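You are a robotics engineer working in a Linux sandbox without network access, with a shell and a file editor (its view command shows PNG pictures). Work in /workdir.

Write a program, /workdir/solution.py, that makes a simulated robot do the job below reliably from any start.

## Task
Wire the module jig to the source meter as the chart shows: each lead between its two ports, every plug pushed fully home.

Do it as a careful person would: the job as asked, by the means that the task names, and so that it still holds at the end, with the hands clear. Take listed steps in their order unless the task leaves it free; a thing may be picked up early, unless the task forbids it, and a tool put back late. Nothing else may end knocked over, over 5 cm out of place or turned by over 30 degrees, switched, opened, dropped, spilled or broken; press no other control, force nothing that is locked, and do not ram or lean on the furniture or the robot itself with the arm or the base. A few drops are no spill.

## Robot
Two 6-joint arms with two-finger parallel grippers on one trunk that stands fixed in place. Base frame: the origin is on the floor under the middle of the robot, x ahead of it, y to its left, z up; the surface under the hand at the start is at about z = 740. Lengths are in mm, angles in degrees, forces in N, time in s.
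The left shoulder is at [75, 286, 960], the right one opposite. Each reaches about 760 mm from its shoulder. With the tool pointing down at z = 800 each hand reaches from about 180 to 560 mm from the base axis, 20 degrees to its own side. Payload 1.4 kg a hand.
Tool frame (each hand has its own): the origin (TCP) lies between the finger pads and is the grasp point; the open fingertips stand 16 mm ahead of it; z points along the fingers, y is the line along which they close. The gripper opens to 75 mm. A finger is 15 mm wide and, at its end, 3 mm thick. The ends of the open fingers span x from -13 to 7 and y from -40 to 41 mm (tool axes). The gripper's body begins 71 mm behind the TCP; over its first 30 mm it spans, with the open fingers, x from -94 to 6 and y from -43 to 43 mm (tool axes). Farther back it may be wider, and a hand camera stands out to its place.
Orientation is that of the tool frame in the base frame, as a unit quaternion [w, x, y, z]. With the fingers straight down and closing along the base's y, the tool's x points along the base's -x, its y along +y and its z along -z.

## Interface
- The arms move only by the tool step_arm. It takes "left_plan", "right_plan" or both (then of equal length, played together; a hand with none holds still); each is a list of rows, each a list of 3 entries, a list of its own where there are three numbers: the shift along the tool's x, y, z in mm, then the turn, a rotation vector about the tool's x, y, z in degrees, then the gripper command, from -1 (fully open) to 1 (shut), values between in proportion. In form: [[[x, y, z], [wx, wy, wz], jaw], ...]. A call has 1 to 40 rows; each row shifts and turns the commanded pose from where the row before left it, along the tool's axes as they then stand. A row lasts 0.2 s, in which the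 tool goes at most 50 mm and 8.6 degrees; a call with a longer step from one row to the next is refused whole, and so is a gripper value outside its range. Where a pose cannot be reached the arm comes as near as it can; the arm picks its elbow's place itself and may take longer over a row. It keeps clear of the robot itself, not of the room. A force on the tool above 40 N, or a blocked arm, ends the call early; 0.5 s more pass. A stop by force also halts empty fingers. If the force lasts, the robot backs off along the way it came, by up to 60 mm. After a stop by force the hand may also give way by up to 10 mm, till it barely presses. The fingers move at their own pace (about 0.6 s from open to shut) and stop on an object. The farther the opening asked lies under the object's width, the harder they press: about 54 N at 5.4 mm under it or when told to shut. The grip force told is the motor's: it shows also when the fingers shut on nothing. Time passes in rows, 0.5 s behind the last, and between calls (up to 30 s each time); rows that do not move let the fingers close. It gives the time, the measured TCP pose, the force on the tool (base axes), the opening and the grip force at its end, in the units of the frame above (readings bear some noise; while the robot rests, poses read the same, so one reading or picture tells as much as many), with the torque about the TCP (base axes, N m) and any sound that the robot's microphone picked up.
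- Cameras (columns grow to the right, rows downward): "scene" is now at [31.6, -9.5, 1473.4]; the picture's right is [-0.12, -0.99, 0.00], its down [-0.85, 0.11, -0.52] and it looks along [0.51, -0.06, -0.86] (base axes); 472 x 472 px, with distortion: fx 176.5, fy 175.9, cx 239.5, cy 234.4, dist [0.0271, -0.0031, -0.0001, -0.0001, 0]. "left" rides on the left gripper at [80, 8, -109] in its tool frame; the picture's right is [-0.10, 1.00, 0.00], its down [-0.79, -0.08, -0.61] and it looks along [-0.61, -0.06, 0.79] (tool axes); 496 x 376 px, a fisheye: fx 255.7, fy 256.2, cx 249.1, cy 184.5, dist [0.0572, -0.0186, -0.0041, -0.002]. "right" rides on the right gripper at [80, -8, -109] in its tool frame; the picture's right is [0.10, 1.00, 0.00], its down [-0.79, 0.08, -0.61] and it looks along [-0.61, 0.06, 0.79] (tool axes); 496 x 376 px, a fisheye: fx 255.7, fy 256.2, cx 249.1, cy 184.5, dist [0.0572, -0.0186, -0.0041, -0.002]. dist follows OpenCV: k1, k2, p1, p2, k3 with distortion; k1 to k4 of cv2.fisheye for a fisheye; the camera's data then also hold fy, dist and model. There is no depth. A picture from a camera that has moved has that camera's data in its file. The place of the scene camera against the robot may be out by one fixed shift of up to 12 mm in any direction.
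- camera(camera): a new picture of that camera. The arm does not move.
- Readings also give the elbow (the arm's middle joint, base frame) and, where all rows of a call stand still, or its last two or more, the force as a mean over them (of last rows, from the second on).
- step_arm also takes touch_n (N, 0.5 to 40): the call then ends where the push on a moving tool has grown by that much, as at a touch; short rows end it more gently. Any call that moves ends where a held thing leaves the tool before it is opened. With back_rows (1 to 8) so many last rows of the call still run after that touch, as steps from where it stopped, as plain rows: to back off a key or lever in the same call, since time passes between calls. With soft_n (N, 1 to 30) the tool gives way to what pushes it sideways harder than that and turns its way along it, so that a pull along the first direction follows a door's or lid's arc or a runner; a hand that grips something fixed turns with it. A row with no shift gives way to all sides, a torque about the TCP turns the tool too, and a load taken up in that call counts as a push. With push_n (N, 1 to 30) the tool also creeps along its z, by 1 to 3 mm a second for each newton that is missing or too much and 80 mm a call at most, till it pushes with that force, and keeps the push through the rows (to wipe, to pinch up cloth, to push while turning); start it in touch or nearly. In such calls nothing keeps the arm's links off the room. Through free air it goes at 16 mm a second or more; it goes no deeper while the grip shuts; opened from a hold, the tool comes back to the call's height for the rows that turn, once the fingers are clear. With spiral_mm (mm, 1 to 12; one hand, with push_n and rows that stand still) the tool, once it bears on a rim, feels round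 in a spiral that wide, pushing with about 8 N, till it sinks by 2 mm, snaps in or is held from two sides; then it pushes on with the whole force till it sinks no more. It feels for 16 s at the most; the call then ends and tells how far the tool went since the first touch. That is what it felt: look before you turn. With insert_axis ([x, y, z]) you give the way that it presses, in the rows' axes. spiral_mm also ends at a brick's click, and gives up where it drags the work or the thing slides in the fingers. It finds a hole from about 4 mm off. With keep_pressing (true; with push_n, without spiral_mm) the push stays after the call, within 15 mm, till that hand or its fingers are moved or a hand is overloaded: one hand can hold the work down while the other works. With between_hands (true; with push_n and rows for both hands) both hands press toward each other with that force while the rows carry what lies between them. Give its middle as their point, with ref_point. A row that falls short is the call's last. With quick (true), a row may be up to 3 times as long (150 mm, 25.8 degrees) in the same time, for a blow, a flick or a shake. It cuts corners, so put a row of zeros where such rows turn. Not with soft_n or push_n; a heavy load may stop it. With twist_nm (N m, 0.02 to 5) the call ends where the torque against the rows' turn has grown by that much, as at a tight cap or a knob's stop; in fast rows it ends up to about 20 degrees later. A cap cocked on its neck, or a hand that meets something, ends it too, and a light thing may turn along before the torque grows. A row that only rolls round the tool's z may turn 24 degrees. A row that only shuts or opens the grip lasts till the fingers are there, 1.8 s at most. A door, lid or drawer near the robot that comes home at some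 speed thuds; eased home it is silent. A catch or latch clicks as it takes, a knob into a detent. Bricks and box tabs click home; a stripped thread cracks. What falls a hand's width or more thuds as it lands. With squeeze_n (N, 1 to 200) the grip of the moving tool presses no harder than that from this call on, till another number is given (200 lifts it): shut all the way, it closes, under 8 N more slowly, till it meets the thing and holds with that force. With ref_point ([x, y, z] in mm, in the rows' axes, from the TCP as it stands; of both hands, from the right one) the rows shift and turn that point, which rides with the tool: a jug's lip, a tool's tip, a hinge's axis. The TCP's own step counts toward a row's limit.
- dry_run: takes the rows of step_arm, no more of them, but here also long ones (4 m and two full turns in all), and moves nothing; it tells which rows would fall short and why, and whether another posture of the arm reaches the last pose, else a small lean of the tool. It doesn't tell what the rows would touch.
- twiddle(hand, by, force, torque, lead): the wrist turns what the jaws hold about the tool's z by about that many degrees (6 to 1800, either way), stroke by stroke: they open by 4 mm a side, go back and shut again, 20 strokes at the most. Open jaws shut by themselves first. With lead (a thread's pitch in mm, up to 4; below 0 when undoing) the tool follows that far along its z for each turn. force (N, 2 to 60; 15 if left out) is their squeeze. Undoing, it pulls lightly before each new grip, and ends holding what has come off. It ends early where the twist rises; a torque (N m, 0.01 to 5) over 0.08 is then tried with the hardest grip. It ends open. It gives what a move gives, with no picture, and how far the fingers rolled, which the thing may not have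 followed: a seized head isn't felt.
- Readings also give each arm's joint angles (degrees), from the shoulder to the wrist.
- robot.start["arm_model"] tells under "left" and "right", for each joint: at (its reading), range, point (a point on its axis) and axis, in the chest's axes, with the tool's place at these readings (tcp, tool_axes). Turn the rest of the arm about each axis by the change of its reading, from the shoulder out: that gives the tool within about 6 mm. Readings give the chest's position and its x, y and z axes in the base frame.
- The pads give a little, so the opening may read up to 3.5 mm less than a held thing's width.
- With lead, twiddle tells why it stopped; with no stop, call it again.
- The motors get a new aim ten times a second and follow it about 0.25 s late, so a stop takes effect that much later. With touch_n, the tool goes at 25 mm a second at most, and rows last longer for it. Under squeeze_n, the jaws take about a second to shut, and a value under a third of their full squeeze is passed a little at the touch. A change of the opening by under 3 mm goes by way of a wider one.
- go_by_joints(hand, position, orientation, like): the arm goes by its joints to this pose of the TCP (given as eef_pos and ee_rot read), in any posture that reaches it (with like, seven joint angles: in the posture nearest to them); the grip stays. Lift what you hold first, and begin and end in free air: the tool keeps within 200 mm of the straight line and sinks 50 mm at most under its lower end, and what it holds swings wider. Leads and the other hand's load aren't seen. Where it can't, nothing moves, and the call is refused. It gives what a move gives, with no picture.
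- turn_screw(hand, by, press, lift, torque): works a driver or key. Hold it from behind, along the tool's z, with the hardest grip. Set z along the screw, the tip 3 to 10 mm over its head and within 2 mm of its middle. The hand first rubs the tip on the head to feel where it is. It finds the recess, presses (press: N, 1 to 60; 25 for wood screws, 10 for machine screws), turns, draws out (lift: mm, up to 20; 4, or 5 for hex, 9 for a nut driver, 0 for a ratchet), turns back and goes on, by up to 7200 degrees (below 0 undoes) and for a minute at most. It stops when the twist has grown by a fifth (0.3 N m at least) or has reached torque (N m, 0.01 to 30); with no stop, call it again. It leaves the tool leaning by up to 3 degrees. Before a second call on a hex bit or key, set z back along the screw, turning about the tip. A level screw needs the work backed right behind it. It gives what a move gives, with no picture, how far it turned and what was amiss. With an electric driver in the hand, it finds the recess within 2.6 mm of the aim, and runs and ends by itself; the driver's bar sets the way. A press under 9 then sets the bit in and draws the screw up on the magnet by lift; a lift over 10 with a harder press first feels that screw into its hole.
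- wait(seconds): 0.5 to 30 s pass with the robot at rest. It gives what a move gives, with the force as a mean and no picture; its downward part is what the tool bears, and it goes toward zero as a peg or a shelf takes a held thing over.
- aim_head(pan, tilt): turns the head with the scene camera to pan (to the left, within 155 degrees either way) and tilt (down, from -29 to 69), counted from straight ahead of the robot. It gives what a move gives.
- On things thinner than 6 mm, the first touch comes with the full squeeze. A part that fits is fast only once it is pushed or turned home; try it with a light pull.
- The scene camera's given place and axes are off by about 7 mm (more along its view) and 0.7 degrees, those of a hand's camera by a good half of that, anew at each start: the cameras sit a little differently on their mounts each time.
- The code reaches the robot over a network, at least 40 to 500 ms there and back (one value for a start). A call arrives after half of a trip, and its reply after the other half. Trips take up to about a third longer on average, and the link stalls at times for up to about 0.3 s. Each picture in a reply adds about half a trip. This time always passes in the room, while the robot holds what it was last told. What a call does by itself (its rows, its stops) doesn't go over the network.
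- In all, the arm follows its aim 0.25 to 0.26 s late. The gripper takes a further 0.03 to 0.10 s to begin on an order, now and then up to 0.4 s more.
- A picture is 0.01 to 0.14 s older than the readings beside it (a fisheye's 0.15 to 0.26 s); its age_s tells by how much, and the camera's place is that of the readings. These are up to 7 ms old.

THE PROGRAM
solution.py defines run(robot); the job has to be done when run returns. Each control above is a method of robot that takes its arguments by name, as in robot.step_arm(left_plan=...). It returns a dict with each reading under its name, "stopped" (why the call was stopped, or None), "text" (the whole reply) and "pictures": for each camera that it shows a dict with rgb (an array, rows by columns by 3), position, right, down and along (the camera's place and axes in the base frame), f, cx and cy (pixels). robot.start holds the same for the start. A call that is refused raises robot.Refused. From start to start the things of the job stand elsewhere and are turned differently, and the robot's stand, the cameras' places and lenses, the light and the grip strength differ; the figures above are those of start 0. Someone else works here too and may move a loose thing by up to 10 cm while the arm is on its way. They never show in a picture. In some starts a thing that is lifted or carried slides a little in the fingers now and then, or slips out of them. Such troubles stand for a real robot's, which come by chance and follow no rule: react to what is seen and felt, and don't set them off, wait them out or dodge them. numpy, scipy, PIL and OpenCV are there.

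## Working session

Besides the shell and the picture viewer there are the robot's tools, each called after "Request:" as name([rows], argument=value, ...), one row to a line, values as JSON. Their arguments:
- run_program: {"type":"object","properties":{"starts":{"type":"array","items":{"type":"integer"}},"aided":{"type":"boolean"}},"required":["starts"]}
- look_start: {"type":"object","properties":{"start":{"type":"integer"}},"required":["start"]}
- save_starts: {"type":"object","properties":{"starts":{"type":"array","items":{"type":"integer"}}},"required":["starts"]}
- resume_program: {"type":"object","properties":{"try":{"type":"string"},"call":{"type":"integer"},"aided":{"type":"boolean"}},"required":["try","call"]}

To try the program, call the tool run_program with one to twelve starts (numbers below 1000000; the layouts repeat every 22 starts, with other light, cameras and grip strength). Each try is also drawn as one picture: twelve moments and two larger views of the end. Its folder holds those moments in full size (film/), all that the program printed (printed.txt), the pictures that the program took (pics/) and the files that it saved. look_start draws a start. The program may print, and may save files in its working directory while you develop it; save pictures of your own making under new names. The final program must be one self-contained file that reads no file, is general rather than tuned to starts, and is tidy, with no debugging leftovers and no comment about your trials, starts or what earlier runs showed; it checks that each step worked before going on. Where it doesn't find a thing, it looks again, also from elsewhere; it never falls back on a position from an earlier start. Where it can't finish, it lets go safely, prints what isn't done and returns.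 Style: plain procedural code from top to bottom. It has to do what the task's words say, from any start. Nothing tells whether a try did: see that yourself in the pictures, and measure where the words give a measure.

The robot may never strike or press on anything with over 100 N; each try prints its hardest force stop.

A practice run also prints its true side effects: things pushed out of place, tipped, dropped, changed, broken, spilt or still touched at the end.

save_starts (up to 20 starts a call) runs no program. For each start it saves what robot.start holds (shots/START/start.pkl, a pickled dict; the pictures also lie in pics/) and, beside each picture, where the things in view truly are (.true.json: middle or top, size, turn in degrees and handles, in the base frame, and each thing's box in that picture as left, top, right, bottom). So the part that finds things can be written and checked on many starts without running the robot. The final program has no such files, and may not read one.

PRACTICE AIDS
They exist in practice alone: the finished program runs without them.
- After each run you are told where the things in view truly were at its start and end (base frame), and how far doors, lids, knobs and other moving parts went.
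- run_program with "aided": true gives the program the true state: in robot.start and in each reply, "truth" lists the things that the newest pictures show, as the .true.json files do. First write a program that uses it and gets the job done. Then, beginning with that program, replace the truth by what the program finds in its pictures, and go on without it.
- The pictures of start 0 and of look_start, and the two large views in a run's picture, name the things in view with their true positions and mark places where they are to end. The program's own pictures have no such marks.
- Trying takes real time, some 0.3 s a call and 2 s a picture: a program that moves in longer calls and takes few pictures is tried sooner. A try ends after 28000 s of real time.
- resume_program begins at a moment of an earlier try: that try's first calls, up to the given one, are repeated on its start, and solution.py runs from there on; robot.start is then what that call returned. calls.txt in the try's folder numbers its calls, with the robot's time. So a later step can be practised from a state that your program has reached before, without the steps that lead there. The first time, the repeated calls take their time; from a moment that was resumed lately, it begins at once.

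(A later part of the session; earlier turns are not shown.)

View /workdir/tmp/a.png

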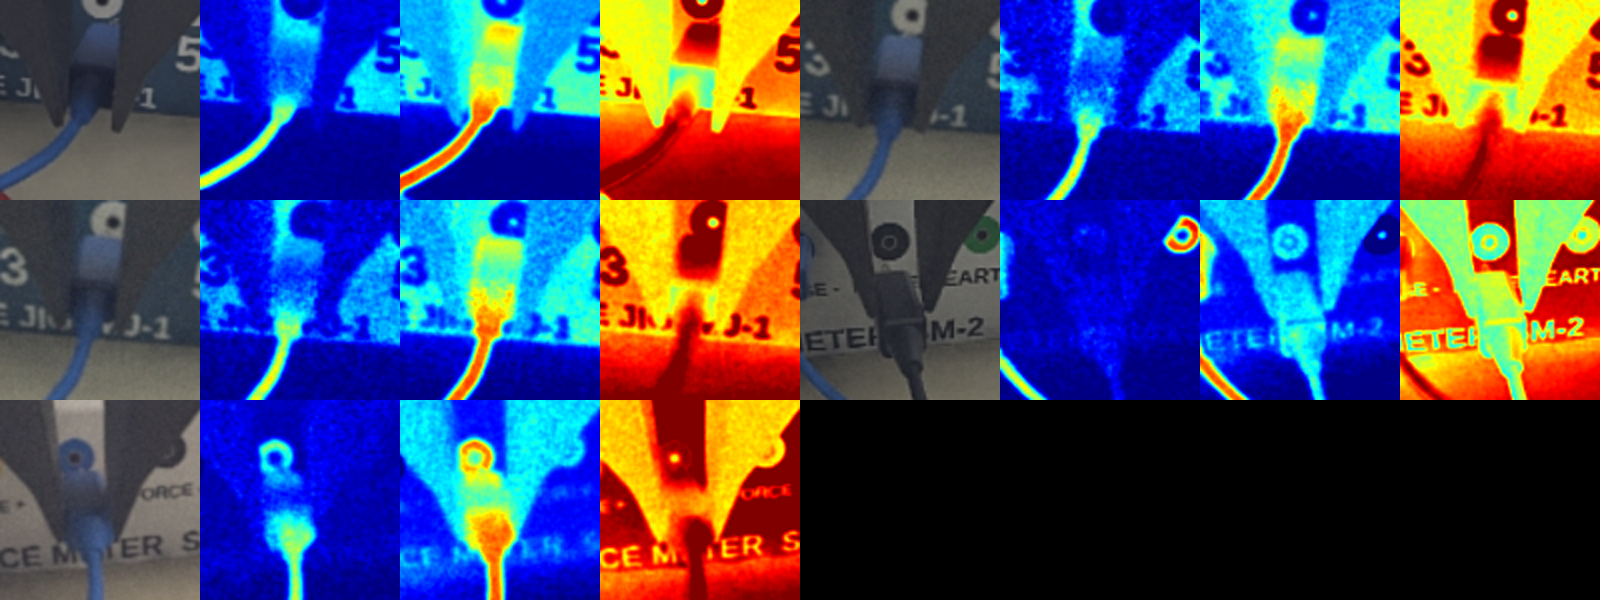

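```bash
cd /workdir && ls && cat build.py && wc -l src/* && cat src/a_base.py
```

```text
__pycache__
an1.py
an2.py
build.py
dev.py
ds.py
geo.py
kin.py
lg.py
pics
prog.py
runs
shots
show.sh
solution.py
src
start0
t1.py
t2.py
t3.py
t3b.py
t4.py
t5.py
t6.py
t7.py
t8.py
t9.py
tmp
tools.py
trace_tail.py
import glob,sys,re
parts=[open(f).read() for f in sorted(glob.glob('/workdir/src/[a-z]_*.py'))]
src=parts[0].rstrip('\n')+''.join('\n\n\n'+p.split('\n',1)[1].rstrip('\n') for p in parts[1:])+'\n'
open('/workdir/prog.py','w').write(src)
open('/workdir/solution.py','w').write(src if 'final' in sys.argv else src+'\n\n'+open('/workdir/trace_tail.py').read()+'\n'+'\n'.join(a for a in sys.argv[1:])+'\n')
  194 src/a_base.py
  184 src/b_see.py
  201 src/c_move.py
   64 src/d_chart.py
  276 src/e_task.py
  919 total
"""Wires the module jig to the source meter as the chart shows.

The left hand serves the meter and the right hand the jig. Lengths are in mm; poses are (position, rotation matrix)
in the base frame. A plug's own frame lies in the middle of its body, with x along the pin and z up. A box's frame
lies in its middle socket, with x into the face and y to the left.
"""
import itertools

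import cv2
import numpy as np
from scipy.optimize import least_squares, linear_sum_assignment
from scipy.spatial.transform import Rotation

HANDS = ('left', 'right')
SIDE = {'left': 1, 'right': -1}
COLOURS = ('red', 'yellow', 'blue', 'black', 'green')
HUES = {'red': (.85, .28), 'yellow': (.12, .8), 'blue': (-.45, -.78), 'green': (-.7, -.05)}
TABLE_Z = 740.
SOCKET_Z = TABLE_Z + 56
SOCKETS = np.array([[0, y, 0] for y in (80, 40, 0, -40, -80)], float)
UP = np.array([0, 0, 1.])

JOINTS = [0, 1, 3, 4, 5, 6]
STIFFNESS = np.array([80, 80, 80, 10, 10, 10.]) * 1000      # N mm per rad
DEAD_BAND = np.radians([.38, 1.1, .9, .85, .72, .75])        # how far friction lets each joint trail its command
DROOP = np.radians([0, -.14, -.12, 0, 0, 0])
PLAY = np.radians([.18, 0, 0, 0, 0, 0])                     # how far a joint trails its reading

FINGERTIP = np.array([0., 0, 16])
# Cross-sections of a finger in the tool frame: z, rear x, front x, thickness.
FINGER = [(16, 5, -5, 3), (-10, 6, -24, 7), (-50, 7, -76, 24), (-71, 7, -94, 24)]


# ---------------------------------------------------------------- geometry

def rot(vector):
    return Rotation.from_rotvec(vector).as_matrix()


def rotvec(matrix):
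    return Rotation.from_matrix(matrix).as_rotvec()


def euler(yaw, pitch=0., roll=0.):
    """Frame whose x points to the given heading and is raised by the given pitch (degrees)."""
    return Rotation.from_euler('ZYX', [yaw, -pitch, roll], degrees=True).as_matrix()


def tool_turn(yaw, pitch, roll=0.):
    """Tool orientation with the camera behind, the fingers leaning ahead by the pitch, rolled about the heading."""
    return euler(yaw, 0, roll) @ euler(0, pitch) @ np.diag([-1., 1, -1])


def heading(vector):
    return np.degrees(np.arctan2(vector[1], vector[0]))


def wrap(angle):
    return (angle + 180) % 360 - 180


def from_frame(frame, points):
    return np.asarray(points, float) @ frame[1].T + frame[0]


def into_frame(frame, points):
    return (np.asarray(points, float) - frame[0]) @ frame[1]


def chain(outer, inner):
    return from_frame(outer, inner[0]), outer[1] @ inner[1]


def invert(frame):
    return -frame[0] @ frame[1], frame[1].T


def grid(*axes):
    return np.stack(np.meshgrid(*axes, indexing='ij'), -1).astype(float).squeeze()


def project(view, points):
    """Pixels at which a hand camera sees the points."""
    v = into_frame(view['camera'], points)
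    k = view['dist']
    radius = np.hypot(v[..., 0], v[..., 1]) + 1e-9
    t = np.minimum(np.arctan2(radius, v[..., 2]), 1.4)
    scale = t * np.polyval([k[3], k[2], k[1], k[0], 1], t * t) / radius
    return np.stack([view['cx'] + view['f'] * scale * v[..., 0], view['cy'] + view['fy'] * scale * v[..., 1]], -1)


def rays(view, pixels):
    pixels = np.asarray(pixels, float)
    k = view['dist']
    x, y = (pixels[..., 0] - view['cx']) / view['f'], (pixels[..., 1] - view['cy']) / view['fy']
    t = radius = np.hypot(x, y) + 1e-9
    for _ in range(8):
        t = radius / np.polyval([k[3], k[2], k[1], k[0], 1], t * t)
    return np.stack([x / radius * np.sin(t), y / radius * np.sin(t), np.cos(t)], -1) @ view['camera'][1].T


def at_height(view, pixels, z):
    ray, origin = rays(view, pixels), view['camera'][0]
    return origin + ray * ((z - origin[2]) / np.minimum(ray[..., 2], -1e-3))[..., None]


def sample(image, pixels):
    pixels = np.asarray(pixels, np.float32)
    table = pixels.reshape(len(pixels), -1, 2)
    values = cv2.remap(np.asarray(image, np.float32), table, None, cv2.INTER_LINEAR)
    return values.reshape(pixels.shape[:-1] + image.shape[2:])


def blur(image, sigma):
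    return cv2.GaussianBlur(np.asarray(image, np.float32), (0, 0), sigma)


def grow(image, size):
    kernel = cv2.getStructuringElement(cv2.MORPH_ELLIPSE, (2 * size + 1, 2 * size + 1))
    return cv2.dilate(np.asarray(image, np.float32), kernel)


def peaks(score, spacing, least, count):
    """Rows and columns of the highest local maxima."""
    found = np.argwhere((score >= grow(score, spacing)) & (score > least))
    return found[np.argsort(-score[tuple(found.T)])[:count]]


def cover(view, solids):
    """Mask of the pixels that convex solids, each given by points, take up."""
    mask = np.zeros(view['rgb'].shape[:2], np.uint8)
    for points in solids:
        hull = cv2.convexHull(np.round(project(view, points) * 16).astype(np.int32))
        cv2.fillConvexPoly(mask, hull, 1, shift=4)
    return mask > 0


# ---------------------------------------------------------------- kinematics

def arm_model(start, hand):
    model = start['arm_model'][hand]
    chest = np.array(start['chest position']), np.array(start['chest axes']).T
    axes = np.array(model['axis'])[JOINTS] @ chest[1].T
    return {'at': np.radians(model['at'])[JOINTS], 'range': np.radians(model['range'])[JOINTS].T,
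            'points': from_frame(chest, np.array(model['point'])[JOINTS]),
            'axes': axes / np.linalg.norm(axes, axis=1)[:, None],
            'tool': (from_frame(chest, model['tcp']), rot(rotvec(chest[1] @ np.array(model['tool_axes']).T)))}


def forward(arm, joints):
    """Tool pose and Jacobian at the joint angles."""
    model = arm['model']
    frame, axes, points = (np.zeros(3), np.eye(3)), [], []
    for axis, point, turn in zip(model['axes'], model['points'], rot(model['axes'] * (joints - model['at'])[:, None])):
        axes.append(frame[1] @ axis)
        points.append(from_frame(frame, point))
        frame = chain(frame, (point - turn @ point, turn))
    tool = chain(frame, model['tool'])
    return tool, np.vstack([np.cross(axes, tool[0] - points).T, np.transpose(axes)])


def inverse(arm, pose, joints):
    weights = np.array([1, 1, 1, 200, 200, 200.])
    for _ in range(40):
        tool, jacobian = forward(arm, joints)
        error = np.r_[pose[0] - tool[0], rotvec(pose[1] @ tool[1].T)] * weights
        if np.linalg.norm(error) < .01:
            break
        jacobian = jacobian * weights[:, None]
        change = np.linalg.solve(jacobian.T @ jacobian + 4 * np.eye(6), jacobian.T @ error)
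        joints = joints + change * min(1, .4 / np.abs(change).max())
    return joints


def read_pose(reply, hand):
    w, x, y, z = reply[hand + '_ee_rot']
    return np.array(reply[hand + '_eef_pos'], float), Rotation.from_quat([x, y, z, w]).as_matrix()


def read_joints(arm, reply):
    """Joint readings, made finer by the pose reading."""
    joints = np.radians(reply[arm['hand'] + '_joint angles'])[JOINTS]
    pose = read_pose(reply, arm['hand'])
    tool, jacobian = forward(arm, joints)
    weights = np.array([1, 1, 1, 80, 80, 80.])
    jacobian = jacobian * weights[:, None]
    error = weights * np.r_[pose[0] - tool[0], rotvec(pose[1] @ tool[1].T)]
    return joints + np.linalg.solve(jacobian.T @ jacobian + 200 ** 2 * np.eye(6), jacobian.T @ error)


def finger_solids(opening):
    return [np.array([[x, side * (opening / 2 + y), z] for z, rear, front, thick in pair
                      for x in (rear, front) for y in (0, thick)])
            for side in (1, -1) for pair in zip(FINGER, FINGER[1:])]
```

```bash
cd /workdir && cat src/b_see.py
```

```text
from a_base import *
# ---------------------------------------------------------------- seeing plugs

def block(low, high):
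    return np.array(list(itertools.product(*zip(low, high))), float)


def ramp(values, low, high):
    return np.clip((values - low) / (high - low), 0, 1)


def plug_solids():
    """The body with its rounded edges, and the cone behind it."""
    half = np.array([16, 7, 7.])
    cuts = [2.2 * (1 - np.array(n) / np.linalg.norm(n)) for n in itertools.product((0, 1), repeat=3) if any(n)]
    turns = np.arange(12) * np.pi / 6
    cone = [[x, radius * np.cos(t), radius * np.sin(t)] for x, radius in ((-16, 5.), (-31, 2.8)) for t in turns]
    return [np.vstack([block(cut - half, half - cut) for cut in cuts]), np.array(cone)]


PLUG_SOLIDS = plug_solids()


def open_pixels(view):
    """Mask of what neither the gripper nor the rim of the lens hides."""
    solids = finger_solids(view['opening']) + [block((-94, y, -100), (14, y + 23, -56)) for y in (-46, -23, 0, 23)]
    hidden = grow(cover(view, [from_frame(view['tool'], s) for s in solids]), 1) > 0
    pixels = grid(*map(np.arange, hidden.shape))
    return ~hidden & (np.linalg.norm(pixels - [view['cy'], view['cx']], axis=-1) < 1.06 * view['f'])


def colour_maps(view, table):
    """For each lead colour, how strongly each pixel has it (0 to 1), judged against the table's colour."""
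    logs = np.log(blur(view['rgb'], .6) + 4) - np.log(table + 4)
    light = logs[..., :2].mean(-1)
    chroma = np.stack([logs[..., 0] - logs[..., 1], light - logs[..., 2]], -1)
    maps = {'black': ramp(-chroma[..., 1], 0, .3) * ramp(-light, .08, .28) * ramp(abs(chroma[..., 0] + .03), .18, .1)}
    for colour, hue in HUES.items():
        along, across = chroma @ hue / np.dot(hue, hue), abs(chroma @ [-hue[1], hue[0]]) / np.dot(hue, hue)
        maps[colour] = ramp(along - np.maximum(across - .25, 0), .2 if colour == 'blue' else 0, .85)
    return maps


def outline_distance(view, plug, pixels):
    """How many pixels outside the image of a plug at that pose each pixel lies."""
    distance = np.inf
    for solid in PLUG_SOLIDS:
        points = project(view, from_frame(plug, solid))
        hull = points[cv2.convexHull(points.astype(np.float32), returnPoints=False)[:, 0]]
        edges = np.roll(hull, -1, 0) - hull
        normals = np.c_[edges[:, 1], -edges[:, 0]] / (np.linalg.norm(edges, axis=1)[:, None] + 1e-9)
        distance = np.minimum(distance, (pixels @ normals.T - (normals * hull).sum(1)).max(1))
    return distance


def silhouette(view, plug, pixels):
    return ramp(outline_distance(view, plug, pixels), 1, -1)


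def window(view, points, margin):
    """The open pixels around the image of the points, as columns and rows."""
    seen = project(view, points)
    low = np.maximum(seen.min(0) - margin, 0).astype(int)
    high = np.maximum(seen.max(0) + margin + 1, 0).astype(int)
    return np.argwhere(view['open'][low[1]:high[1], low[0]:high[0]])[:, ::-1] + low


def around_plug(view, plug, margin):
    return window(view, from_frame(plug, np.vstack(PLUG_SOLIDS)), margin)


def coloured(view, colour, pixels):
    """Whether the pixels have the colour (0 to 1). Black must also stand out from the shadows among them."""
    values = view[colour][pixels[:, 1], pixels[:, 0]]
    least = max(.22, .58 * np.percentile(values, 90)) if colour == 'black' and len(values) else .26
    return ramp(values, least, least + .2)


def match(view, colour, plug):
    """Near 1 where the colour fills the plug's image and ends at its outline."""
    pixels = around_plug(view, plug, 6)
    distance, seen = outline_distance(view, plug, pixels), coloured(view, colour, pixels)
    inside, outside = distance < 0, (distance > 1.5) & (distance < 5)
    return seen[inside].sum() / (inside.sum() + 8) - .6 * seen[outside].sum() / (outside.sum() + 1)


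def solve(misfit, start, **options):
    return start + least_squares(lambda change: misfit(start + change), np.zeros(len(start)), x_scale=1., **options).x


def fit_area(view, colour, pose_of, guess, spread):
    """Coarse fit of a plug's pose parameters to the coloured area."""
    found = guess = np.array(guess, float)
    for _ in range(2):
        pixels = around_plug(view, pose_of(found), 8)
        seen = coloured(view, colour, pixels)
        found = solve(lambda v: np.r_[silhouette(view, pose_of(v), pixels) - seen, (v - guess) / spread], found,
                      method='lm', ftol=1e-3, max_nfev=50)
    return found


def edge_points(view, colour, plug, reach):
    """Where the colour falls off most sharply near the plug's outline, and how much each such point counts."""
    pixels = around_plug(view, plug, 1).astype(float)
    pixels = pixels[abs(outline_distance(view, plug, pixels)) < .5]
    if not len(pixels):
        return pixels, np.zeros(0)
    normals = np.stack([outline_distance(view, plug, pixels + d) - outline_distance(view, plug, pixels - d)
                        for d in np.eye(2)], -1)
    normals /= np.linalg.norm(normals, axis=1)[:, None] + 1e-9
    steps = np.arange(-reach - 1, reach + 1.1, .25)
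    probes = pixels[:, None] + steps[:, None] * normals[:, None]
    values, visible = sample(view[colour], probes), sample(view['open'], probes) > .9
    drops = (values[:, :-8] - values[:, 8:]) * visible[:, :-8] * visible[:, 8:]
    best, each = drops.argmax(1), np.arange(len(pixels))
    whole = (best > 0) & (drops[each, best - 1] > 0) & (np.pad(drops, ((0, 0), (0, 1)))[each, best + 1] > 0)
    return probes[each, best + 4], whole * ramp(drops[each, best], .08, .3)


def fit_edges(views, colour, pose_of, start, guess, spread):
    """Fine fit of a plug's pose parameters to its edges in the views."""
    found = np.array(start, float)
    for reach in (5, 3, 2):
        edges = [edge_points(view, colour, pose_of(found), reach) for view in views]

        def misfit(values):
            gaps = np.concatenate([weights * outline_distance(view, pose_of(values), points)
                                   for view, (points, weights) in zip(views, edges)])
            return np.r_[.6 * gaps / (1 + gaps ** 2) ** .35, (values - guess) / spread]

        found = solve(misfit, found, method='lm', ftol=1e-3, max_nfev=60)
    return found


def lying(place):
    """Pose of a plug from its x, y, z and heading."""
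    return np.array(place[:3], float), euler(place[3])


def find_plugs(view, colour, xs, ys, z=TABLE_Z + 7):
    """Plugs of one colour that lie within a stretch of the table, as (match, place), the best first."""
    ground = grid(np.arange(*xs, 2.), np.arange(*ys, 2.), [z])
    thick = blur(sample(ramp(view[colour], .22, .5) * view['open'], project(view, ground)), 2.5)
    found = []
    for cell in peaks(thick, 9, .5, 5):
        spot = ground[tuple(cell)]
        yaw = max(range(0, 360, 20), key=lambda a: match(view, colour, lying((*spot, a))))
        places = [fit_area(view, colour, lying, (*spot, a), (30, 30, .2, 90)) for a in (yaw, yaw + 180)]
        places = [fit_edges([view], colour, lying, p, p, (10, 10, .2, 30)) for p in places]
        found.append(max(((match(view, colour, lying(p)), p) for p in places), key=lambda f: f[0]))
    return sorted(found, key=lambda f: -f[0])


# ---------------------------------------------------------------- seeing sockets

def ring_scores(view, hand, box, ys, zs):
    """A fine grid of points on a box's face, and how much each looks like the middle of a socket."""
    points = from_frame(box, grid([0], np.arange(*ys, .5), np.arange(*zs, .5)))
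    face = sample(view['rgb'].min(2), project(view, points))
    radius = np.linalg.norm(grid(np.arange(-23, 24), np.arange(-23, 24)), axis=-1) / 2
    ring = radius > 8 if hand == 'left' else (radius < 8) & (radius > 2.8)
    return points[23:-23, 23:-23], cv2.matchTemplate(face, blur(ring, 2), cv2.TM_CCOEFF_NORMED)


def find_socket_row(view, hand):
    """Pixels of the five sockets of the hand's box, from left to right, or None."""
    best, row = .55, None
    for x in (480, 530, 580):
        plane = np.array([x, SIDE[hand] * 170, SOCKET_Z]), np.eye(3)
        points, score = ring_scores(view, hand, plane, (-220, 220), (-70, 70))
        cells = peaks(score * (sample(view['open'], project(view, points)) > .9), 12, .5, 20)
        if len(cells) < 5:
            continue
        pixels, scores = project(view, points[tuple(cells.T)]), score[tuple(cells.T)]
        places = at_height(view, pixels, SOCKET_Z)
        for first, last in itertools.permutations(places, 2):
            span = first - last
            if not 125 < span[1] < 200 or abs(span[0]) > 70:
                continue
            gaps = np.linalg.norm(project(view, np.linspace(first, last, 5))[:, None] - pixels, axis=-1)
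            merit = scores[gaps.argmin(1)].mean()
            if gaps.min(1).max() < 2.5 and merit > best:
                best, row = merit, pixels[gaps.argmin(1)]
    return row
```

```bash
cd /workdir && cat src/c_move.py src/d_chart.py
```

```text
from b_see import *
# ---------------------------------------------------------------- moving

def new_arm(robot, hand):
    pose, picture = read_pose(robot.start, hand), robot.start['pictures'][hand]
    camera = np.array(picture['position']), rot(rotvec(np.transpose([picture[k] for k in ('right', 'down', 'along')])))
    arm = {'robot': robot, 'hand': hand, 'model': arm_model(robot.start, hand), 'reply': robot.start,
           'command': pose, 'opening': 75, 'offsets': np.zeros(6), 'slack': np.zeros(6),
           'mount': chain(invert(pose), camera), 'lens': {k: picture[k] for k in ('f', 'fy', 'cx', 'cy', 'dist')}}
    arm['joints'] = arm['rest'] = read_joints(arm, robot.start)
    return arm


def true_joints(arm):
    return arm['joints'] + arm['offsets'] - arm['slack']


def tool_pose(arm):
    return forward(arm, true_joints(arm))[0]


def width(arm):
    return arm['reply'][arm['hand'] + '_width']


def shifted(pose, shift):
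    return pose[0] + shift, pose[1]


def reachable(arm, pose):
    """Whether the pose keeps every joint off its stops and the elbow well bent."""
    joints = inverse(arm, pose, arm['rest'])
    low, high = arm['model']['range'] + arm['offsets']
    return (np.linalg.norm(forward(arm, joints)[0][0] - pose[0]) < 1 and joints[2] > np.radians(25)
            and min((joints - low).min(), (high - joints).min()) > np.radians(4))


def follow(arm, commands, **options):
    """Plays joint commands, one a row. Gives whether they all ran."""
    rows, poses, pose = [], [], arm['command']
    for command in commands:
        goal = forward(arm, command)[0]
        shift, turn = goal[0] - pose[0], rotvec(pose[1].T @ goal[1])
        count = int(max(np.linalg.norm(shift) / 48, np.degrees(np.linalg.norm(turn)) / 8.4)) + 1
        for _ in range(count):
            rows.append([(shift @ pose[1] / count).tolist(), np.degrees(turn / count).tolist(),
                         1 - arm['opening'] / 37.5])
            pose = pose[0] + shift / count, pose[1] @ rot(turn / count)
            poses.append(pose)
    for first in range(0, len(rows), 40):
        reply = arm['robot'].step_arm(**{arm['hand'] + '_plan': rows[first:first + 40]}, **options)
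        joints = read_joints(arm, reply)
        arm.update(reply=reply, joints=joints, slack=np.clip(arm['slack'] + joints - arm['joints'], -PLAY, PLAY),
                   command=read_pose(reply, arm['hand']) if reply['stopped'] else poses[first:first + 40][-1])
        if reply['stopped']:
            return False
    return True


def move(arm, *poses, opening=None, speed=30, exact=True):
    """Goes through the poses in straight lines, each joint led by its dead band. An exact move ends slowly."""
    if opening is not None:
        arm['opening'] = opening
    joints, lead, commands = true_joints(arm), np.zeros(6), []
    start = tool_pose(arm)
    for index, goal in enumerate(poses):
        shift, turn = goal[0] - start[0], rotvec(goal[1] @ start[1].T)
        length = max(np.linalg.norm(shift), 250 * np.linalg.norm(turn))
        steps = [1, 1, 1, 1.5] if exact and index == len(poses) - 1 else [6]
        while sum(steps) < length:
            steps.append(min(1.6 * steps[-1], speed))
        for part in np.cumsum(steps[::-1]) / sum(steps):
            ahead = inverse(arm, (start[0] + part * shift, rot(part * turn) @ start[1]), joints)
            lead = np.where(abs(ahead - joints) > 1e-4, np.sign(ahead - joints), lead)
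            if not commands:
                commands.append(arm['joints'] + DROOP + .8 * lead * DEAD_BAND)
            commands.append(ahead - arm['offsets'] + DROOP + lead * (DEAD_BAND + PLAY))
            joints = ahead
        start = goal
    return follow(arm, commands + commands[-1:])


def grip(arm, opening):
    """Works the fingers while the arm rests, slack, where it is."""
    arm['opening'] = opening
    follow(arm, [arm['joints'] + DROOP] * 4)


def push_command(arm, pose, force):
    """The joint command that makes the soft arm exert the force at that pose without tilting the tool."""
    joints = inverse(arm, pose, true_joints(arm))
    tool, jacobian = forward(arm, joints)
    lead = np.sign(np.linalg.solve(jacobian, np.r_[force, 0, 0, 0])) * [0, 1, 1, 0, 0, 0]
    torques = jacobian.T @ np.r_[force, np.cross(10 * tool[1][:, 2], force)]
    return joints - arm['offsets'] + arm['slack'] + DROOP + lead * DEAD_BAND + torques / STIFFNESS


def posed(arm, view):
    """The view with the poses of tool and camera that the arm's calibration gives."""
    tool = forward(arm, view['joints'] + arm['offsets'])[0]
    return dict(view, tool=tool, camera=chain(tool, arm['mount']), **arm['lens'])


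def look(arm):
    picture = arm['robot'].camera(camera=arm['hand'])['pictures'][arm['hand']]
    view = posed(arm, {'rgb': np.asarray(picture['rgb']), 'joints': arm['joints'] - arm['slack'], 'opening': width(arm)})
    view['open'] = open_pixels(view)
    if 'table' in arm:
        view.update(colour_maps(view, arm['table']))
    return view


# ---------------------------------------------------------------- calibrating

def fingertip_pixel(view, grey, side):
    y = side * (view['opening'] / 2 + 1.5)
    tip, knuckle = project(view, from_frame(view['tool'], [[5, y, 16], [6, y + 2 * side, -10]]))
    along = (tip - knuckle) / np.linalg.norm(tip - knuckle)
    pixels = tip + grid(np.arange(-55, 28, .25), np.arange(-25, 25, .25)) @ [along, [-along[1], along[0]]]
    patch = sample(grey, pixels)
    dark = patch < (np.percentile(patch[:80], 15) + np.median(patch[180:])) / 2
    _, labels, stats, _ = cv2.connectedComponentsWithStats(dark.astype(np.uint8))
    cells = np.argwhere(labels == 1 + np.argmax(stats[1:, cv2.CC_STAT_AREA]))
    end = cells[:, 0].max()
    return pixels[end, round(cells[cells[:, 0] > end - 10, 1].mean())]


def remounted(mount, change):
    return mount[0] + change[:3], rot(np.radians(change[3:])) @ mount[1]


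def fingertip_misfit(arm, mount):
    return (project(dict(arm['lens'], camera=mount), [[5, 39, 16], [5, -39, 16]]) - arm['fingertips']).ravel() / .25


def calibrate_camera(arm):
    """Finds how the camera truly sits by the open fingertips, seen against the far wall."""
    side, greys = SIDE[arm['hand']], []
    for yaw, pitch in ((0, 66), (-10, 70), (-20, 62), (8, 58), (0, 20), (-15, 0)):
        move(arm, (np.array([370, 220 * side, 1010]), tool_turn(yaw * side, pitch)), opening=75, exact=False)
        view = look(arm)
        greys.append(blur(view['rgb'].max(2), .5))
        single, arm['fingertips'] = [np.array([fingertip_pixel(view, grey, s) for s in (1, -1)])
                                     for grey in (greys[-1], np.max(greys[:-1] or greys, 0))]
        fit = least_squares(lambda c: np.r_[fingertip_misfit(arm, remounted(arm['mount'], c)), c / MOUNT_SPREAD],
                            np.zeros(6))
        if len(greys) > 1 and abs(single - arm['fingertips']).max() < 1.5 and fit.cost < 15:
            arm['mount'] = remounted(arm['mount'], fit.x)
            return True
    return False


MOUNT_SPREAD = np.array([4, 4, 4, .5, .5, .5])


def fit_arm_and_box(arm, views):
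    """Finds the errors of the joint readings and the place of the box from views of its sockets."""
    first = from_frame((at_height(posed(arm, views[0]), views[0]['row'][2], SOCKET_Z), np.eye(3)), np.zeros(3))

    def box_of(values):
        return first + values[6:9], euler(values[9])

    def misfit(values):
        trial = dict(arm, offsets=np.radians(values[:6]))
        errors = np.array([project(posed(trial, v), from_frame(box_of(values), SOCKETS)) - v['row'] for v in views])
        common = errors.mean(1, keepdims=True)
        return np.r_[(errors - common).ravel() / .35, common.ravel() / .8, values / [.8, 1, 1, 2, 2, 2, 99, 99, 1, 5]]

    fit = least_squares(misfit, np.zeros(10), loss='soft_l1', f_scale=2)
    arm.update(offsets=np.radians(fit.x[:6]), box=box_of(fit.x))


FACE_YS, FACE_ZS = np.arange(-108, 108.1, .5), np.arange(-50, 16.1, .5)


def calibrate_arm(arm):
    """Finds the hand's box, calibrates the arm on its sockets and keeps a picture of its face."""
    hand, side, views = arm['hand'], SIDE[arm['hand']], []

    def see_sockets(pose):
        if reachable(arm, pose) and move(arm, pose, opening=0):
            view = look(arm)
            view['row'] = find_socket_row(view, hand)
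            if view['row'] is not None:
                views.append(view)
                fit_arm_and_box(arm, views)

    for x, y, z in ((390, 170, 930), (340, 100, 920), (340, 250, 920), (440, 170, 930)):
        if not views:
            see_sockets((np.array([x, y * side, z]), tool_turn(0, 36)))
    if not views:
        return False
    for x, y, z, yaw, pitch in ((-190, 40, 180, 0, 22), (-90, 0, 125, 0, 14), (-120, 70, 85, -30, 32),
                                (-110, 25, 75, 52, 30), (-70, 60, 60, 0, 32), (-60, -20, 52, 0, 32)):
        see_sockets(chain(arm['box'], ([x, y * side, z], tool_turn(yaw * side, pitch))))
    view = posed(arm, views[-1])
    plane = from_frame(arm['box'], grid([0], FACE_YS, FACE_ZS))
    sockets = project(view, from_frame(arm['box'], SOCKETS))
    trim = cv2.estimateAffinePartial2D(sockets, view['row'])[0]
    arm['face'] = sample(view['rgb'].min(2), project(view, plane) @ trim[:, :2].T + trim[:, 2])
    return len(views) > 3
from c_move import *
# ---------------------------------------------------------------- reading the chart

def chart_bars(view, pixels):
    """Right end and direction of each lead's bar, in the cells of a picture taken at those pixels; or None."""
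    bars = {}
    for colour in HUES:
        _, labels, stats, _ = cv2.connectedComponentsWithStats((sample(view[colour], pixels) > .3).astype(np.uint8))
        lengths = stats[:, cv2.CC_STAT_HEIGHT] * (stats[:, cv2.CC_STAT_AREA] < 20 * stats[:, cv2.CC_STAT_HEIGHT])
        if lengths.max() < 120:
            return None
        cells = np.argwhere(labels == lengths.argmax())
        line, end = np.polyfit(*cells.T, 1), cells[:, 0].min()
        bars[colour] = np.array([end, np.polyval(line, end)]), -np.array([1, line[0]]) / np.hypot(1, line[0])
    ends = np.array(sorted((end for end, _ in bars.values()), key=lambda end: end[1]))
    gaps = np.diff(ends[:, 1])
    spacing = (ends[-1] - ends[0]) / max(round(gaps.sum() / max(np.median(gaps), 1)), 1)
    spare = [(end + sign * spacing, way) for end, way in bars.values() for sign in (1, -1)
             if np.linalg.norm(ends - end - sign * spacing, axis=1).min() > spacing[1] / 2]
    if gaps.min() < 15 or not spare:
        return None
    light = sample(view['rgb'].max(2), pixels)
    bars['black'] = min(spare, key=lambda b: sample(light.T, np.linspace(b[0], b[0] - 120 * b[1])).mean())
    return bars, spacing


def digit_scores(view, plane, jig_face):
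    """How well the digit at the end of each lead's bar matches the digit under each socket of the jig; or None."""
    pixels = project(view, from_frame(plane, grid([0], np.arange(-330, 330), np.arange(-130, 190))))
    found = chart_bars(view, pixels)
    if found is None:
        return None
    (bars, spacing), ink = found, -sample(view['rgb'].max(2), pixels)
    glyphs = [jig_face[abs(FACE_YS - y) <= 10][:, abs(FACE_ZS + 22.5) <= 10] for y in SOCKETS[:, 1]]
    scores = np.zeros((5, 5))
    for row, (end, way) in enumerate(bars[colour] for colour in COLOURS):
        for wide, tall in itertools.product((36, 42, 48), (39, 42, 45)):
            cell = grid(np.arange(-2.3, -.6, 1 / wide), np.arange(-.7, .7, 1 / tall))
            patch = sample(ink.T, end + cell @ [-way * spacing[1], spacing])
            scores[row] = np.maximum(scores[row], [cv2.matchTemplate(patch, glyph, cv2.TM_CCOEFF_NORMED).max()
                                                   for glyph in glyphs])
    return scores


def assign(scores):
    """The best pairing of colours with sockets, and by how much it beats the next best."""
    ranked = sorted((scores[range(5), order].sum(), order) for order in itertools.permutations(range(5)))
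    return dict(zip(COLOURS, ranked[-1][1])), ranked[-1][0] - ranked[-2][0]


def read_chart(left, right):
    """Which socket of the jig the chart gives to each lead, or None."""
    middle = (left['box'][0] + right['box'][0]) / 2, left['box'][1]
    plane, total = chain(middle, ([270, 0, 75], euler(0, -25))), np.zeros((5, 5))
    for x, y, z, yaw in ((40, 30, 165, -10), (40, 0, 145, 0), (20, 90, 165, -10), (-40, 20, 150, -20), (-40, 60, 190, 10)):
        pose = chain(middle, ([x, y, z], tool_turn(yaw, 68)))
        if reachable(left, pose) and move(left, pose, opening=0):
            scores = digit_scores(look(left), plane, right['face'])
            if scores is not None and scores.max(1).min() > .5:
                total += scores
                ports, margin = assign(total)
                if margin > .15:
                    return ports
    return None
```

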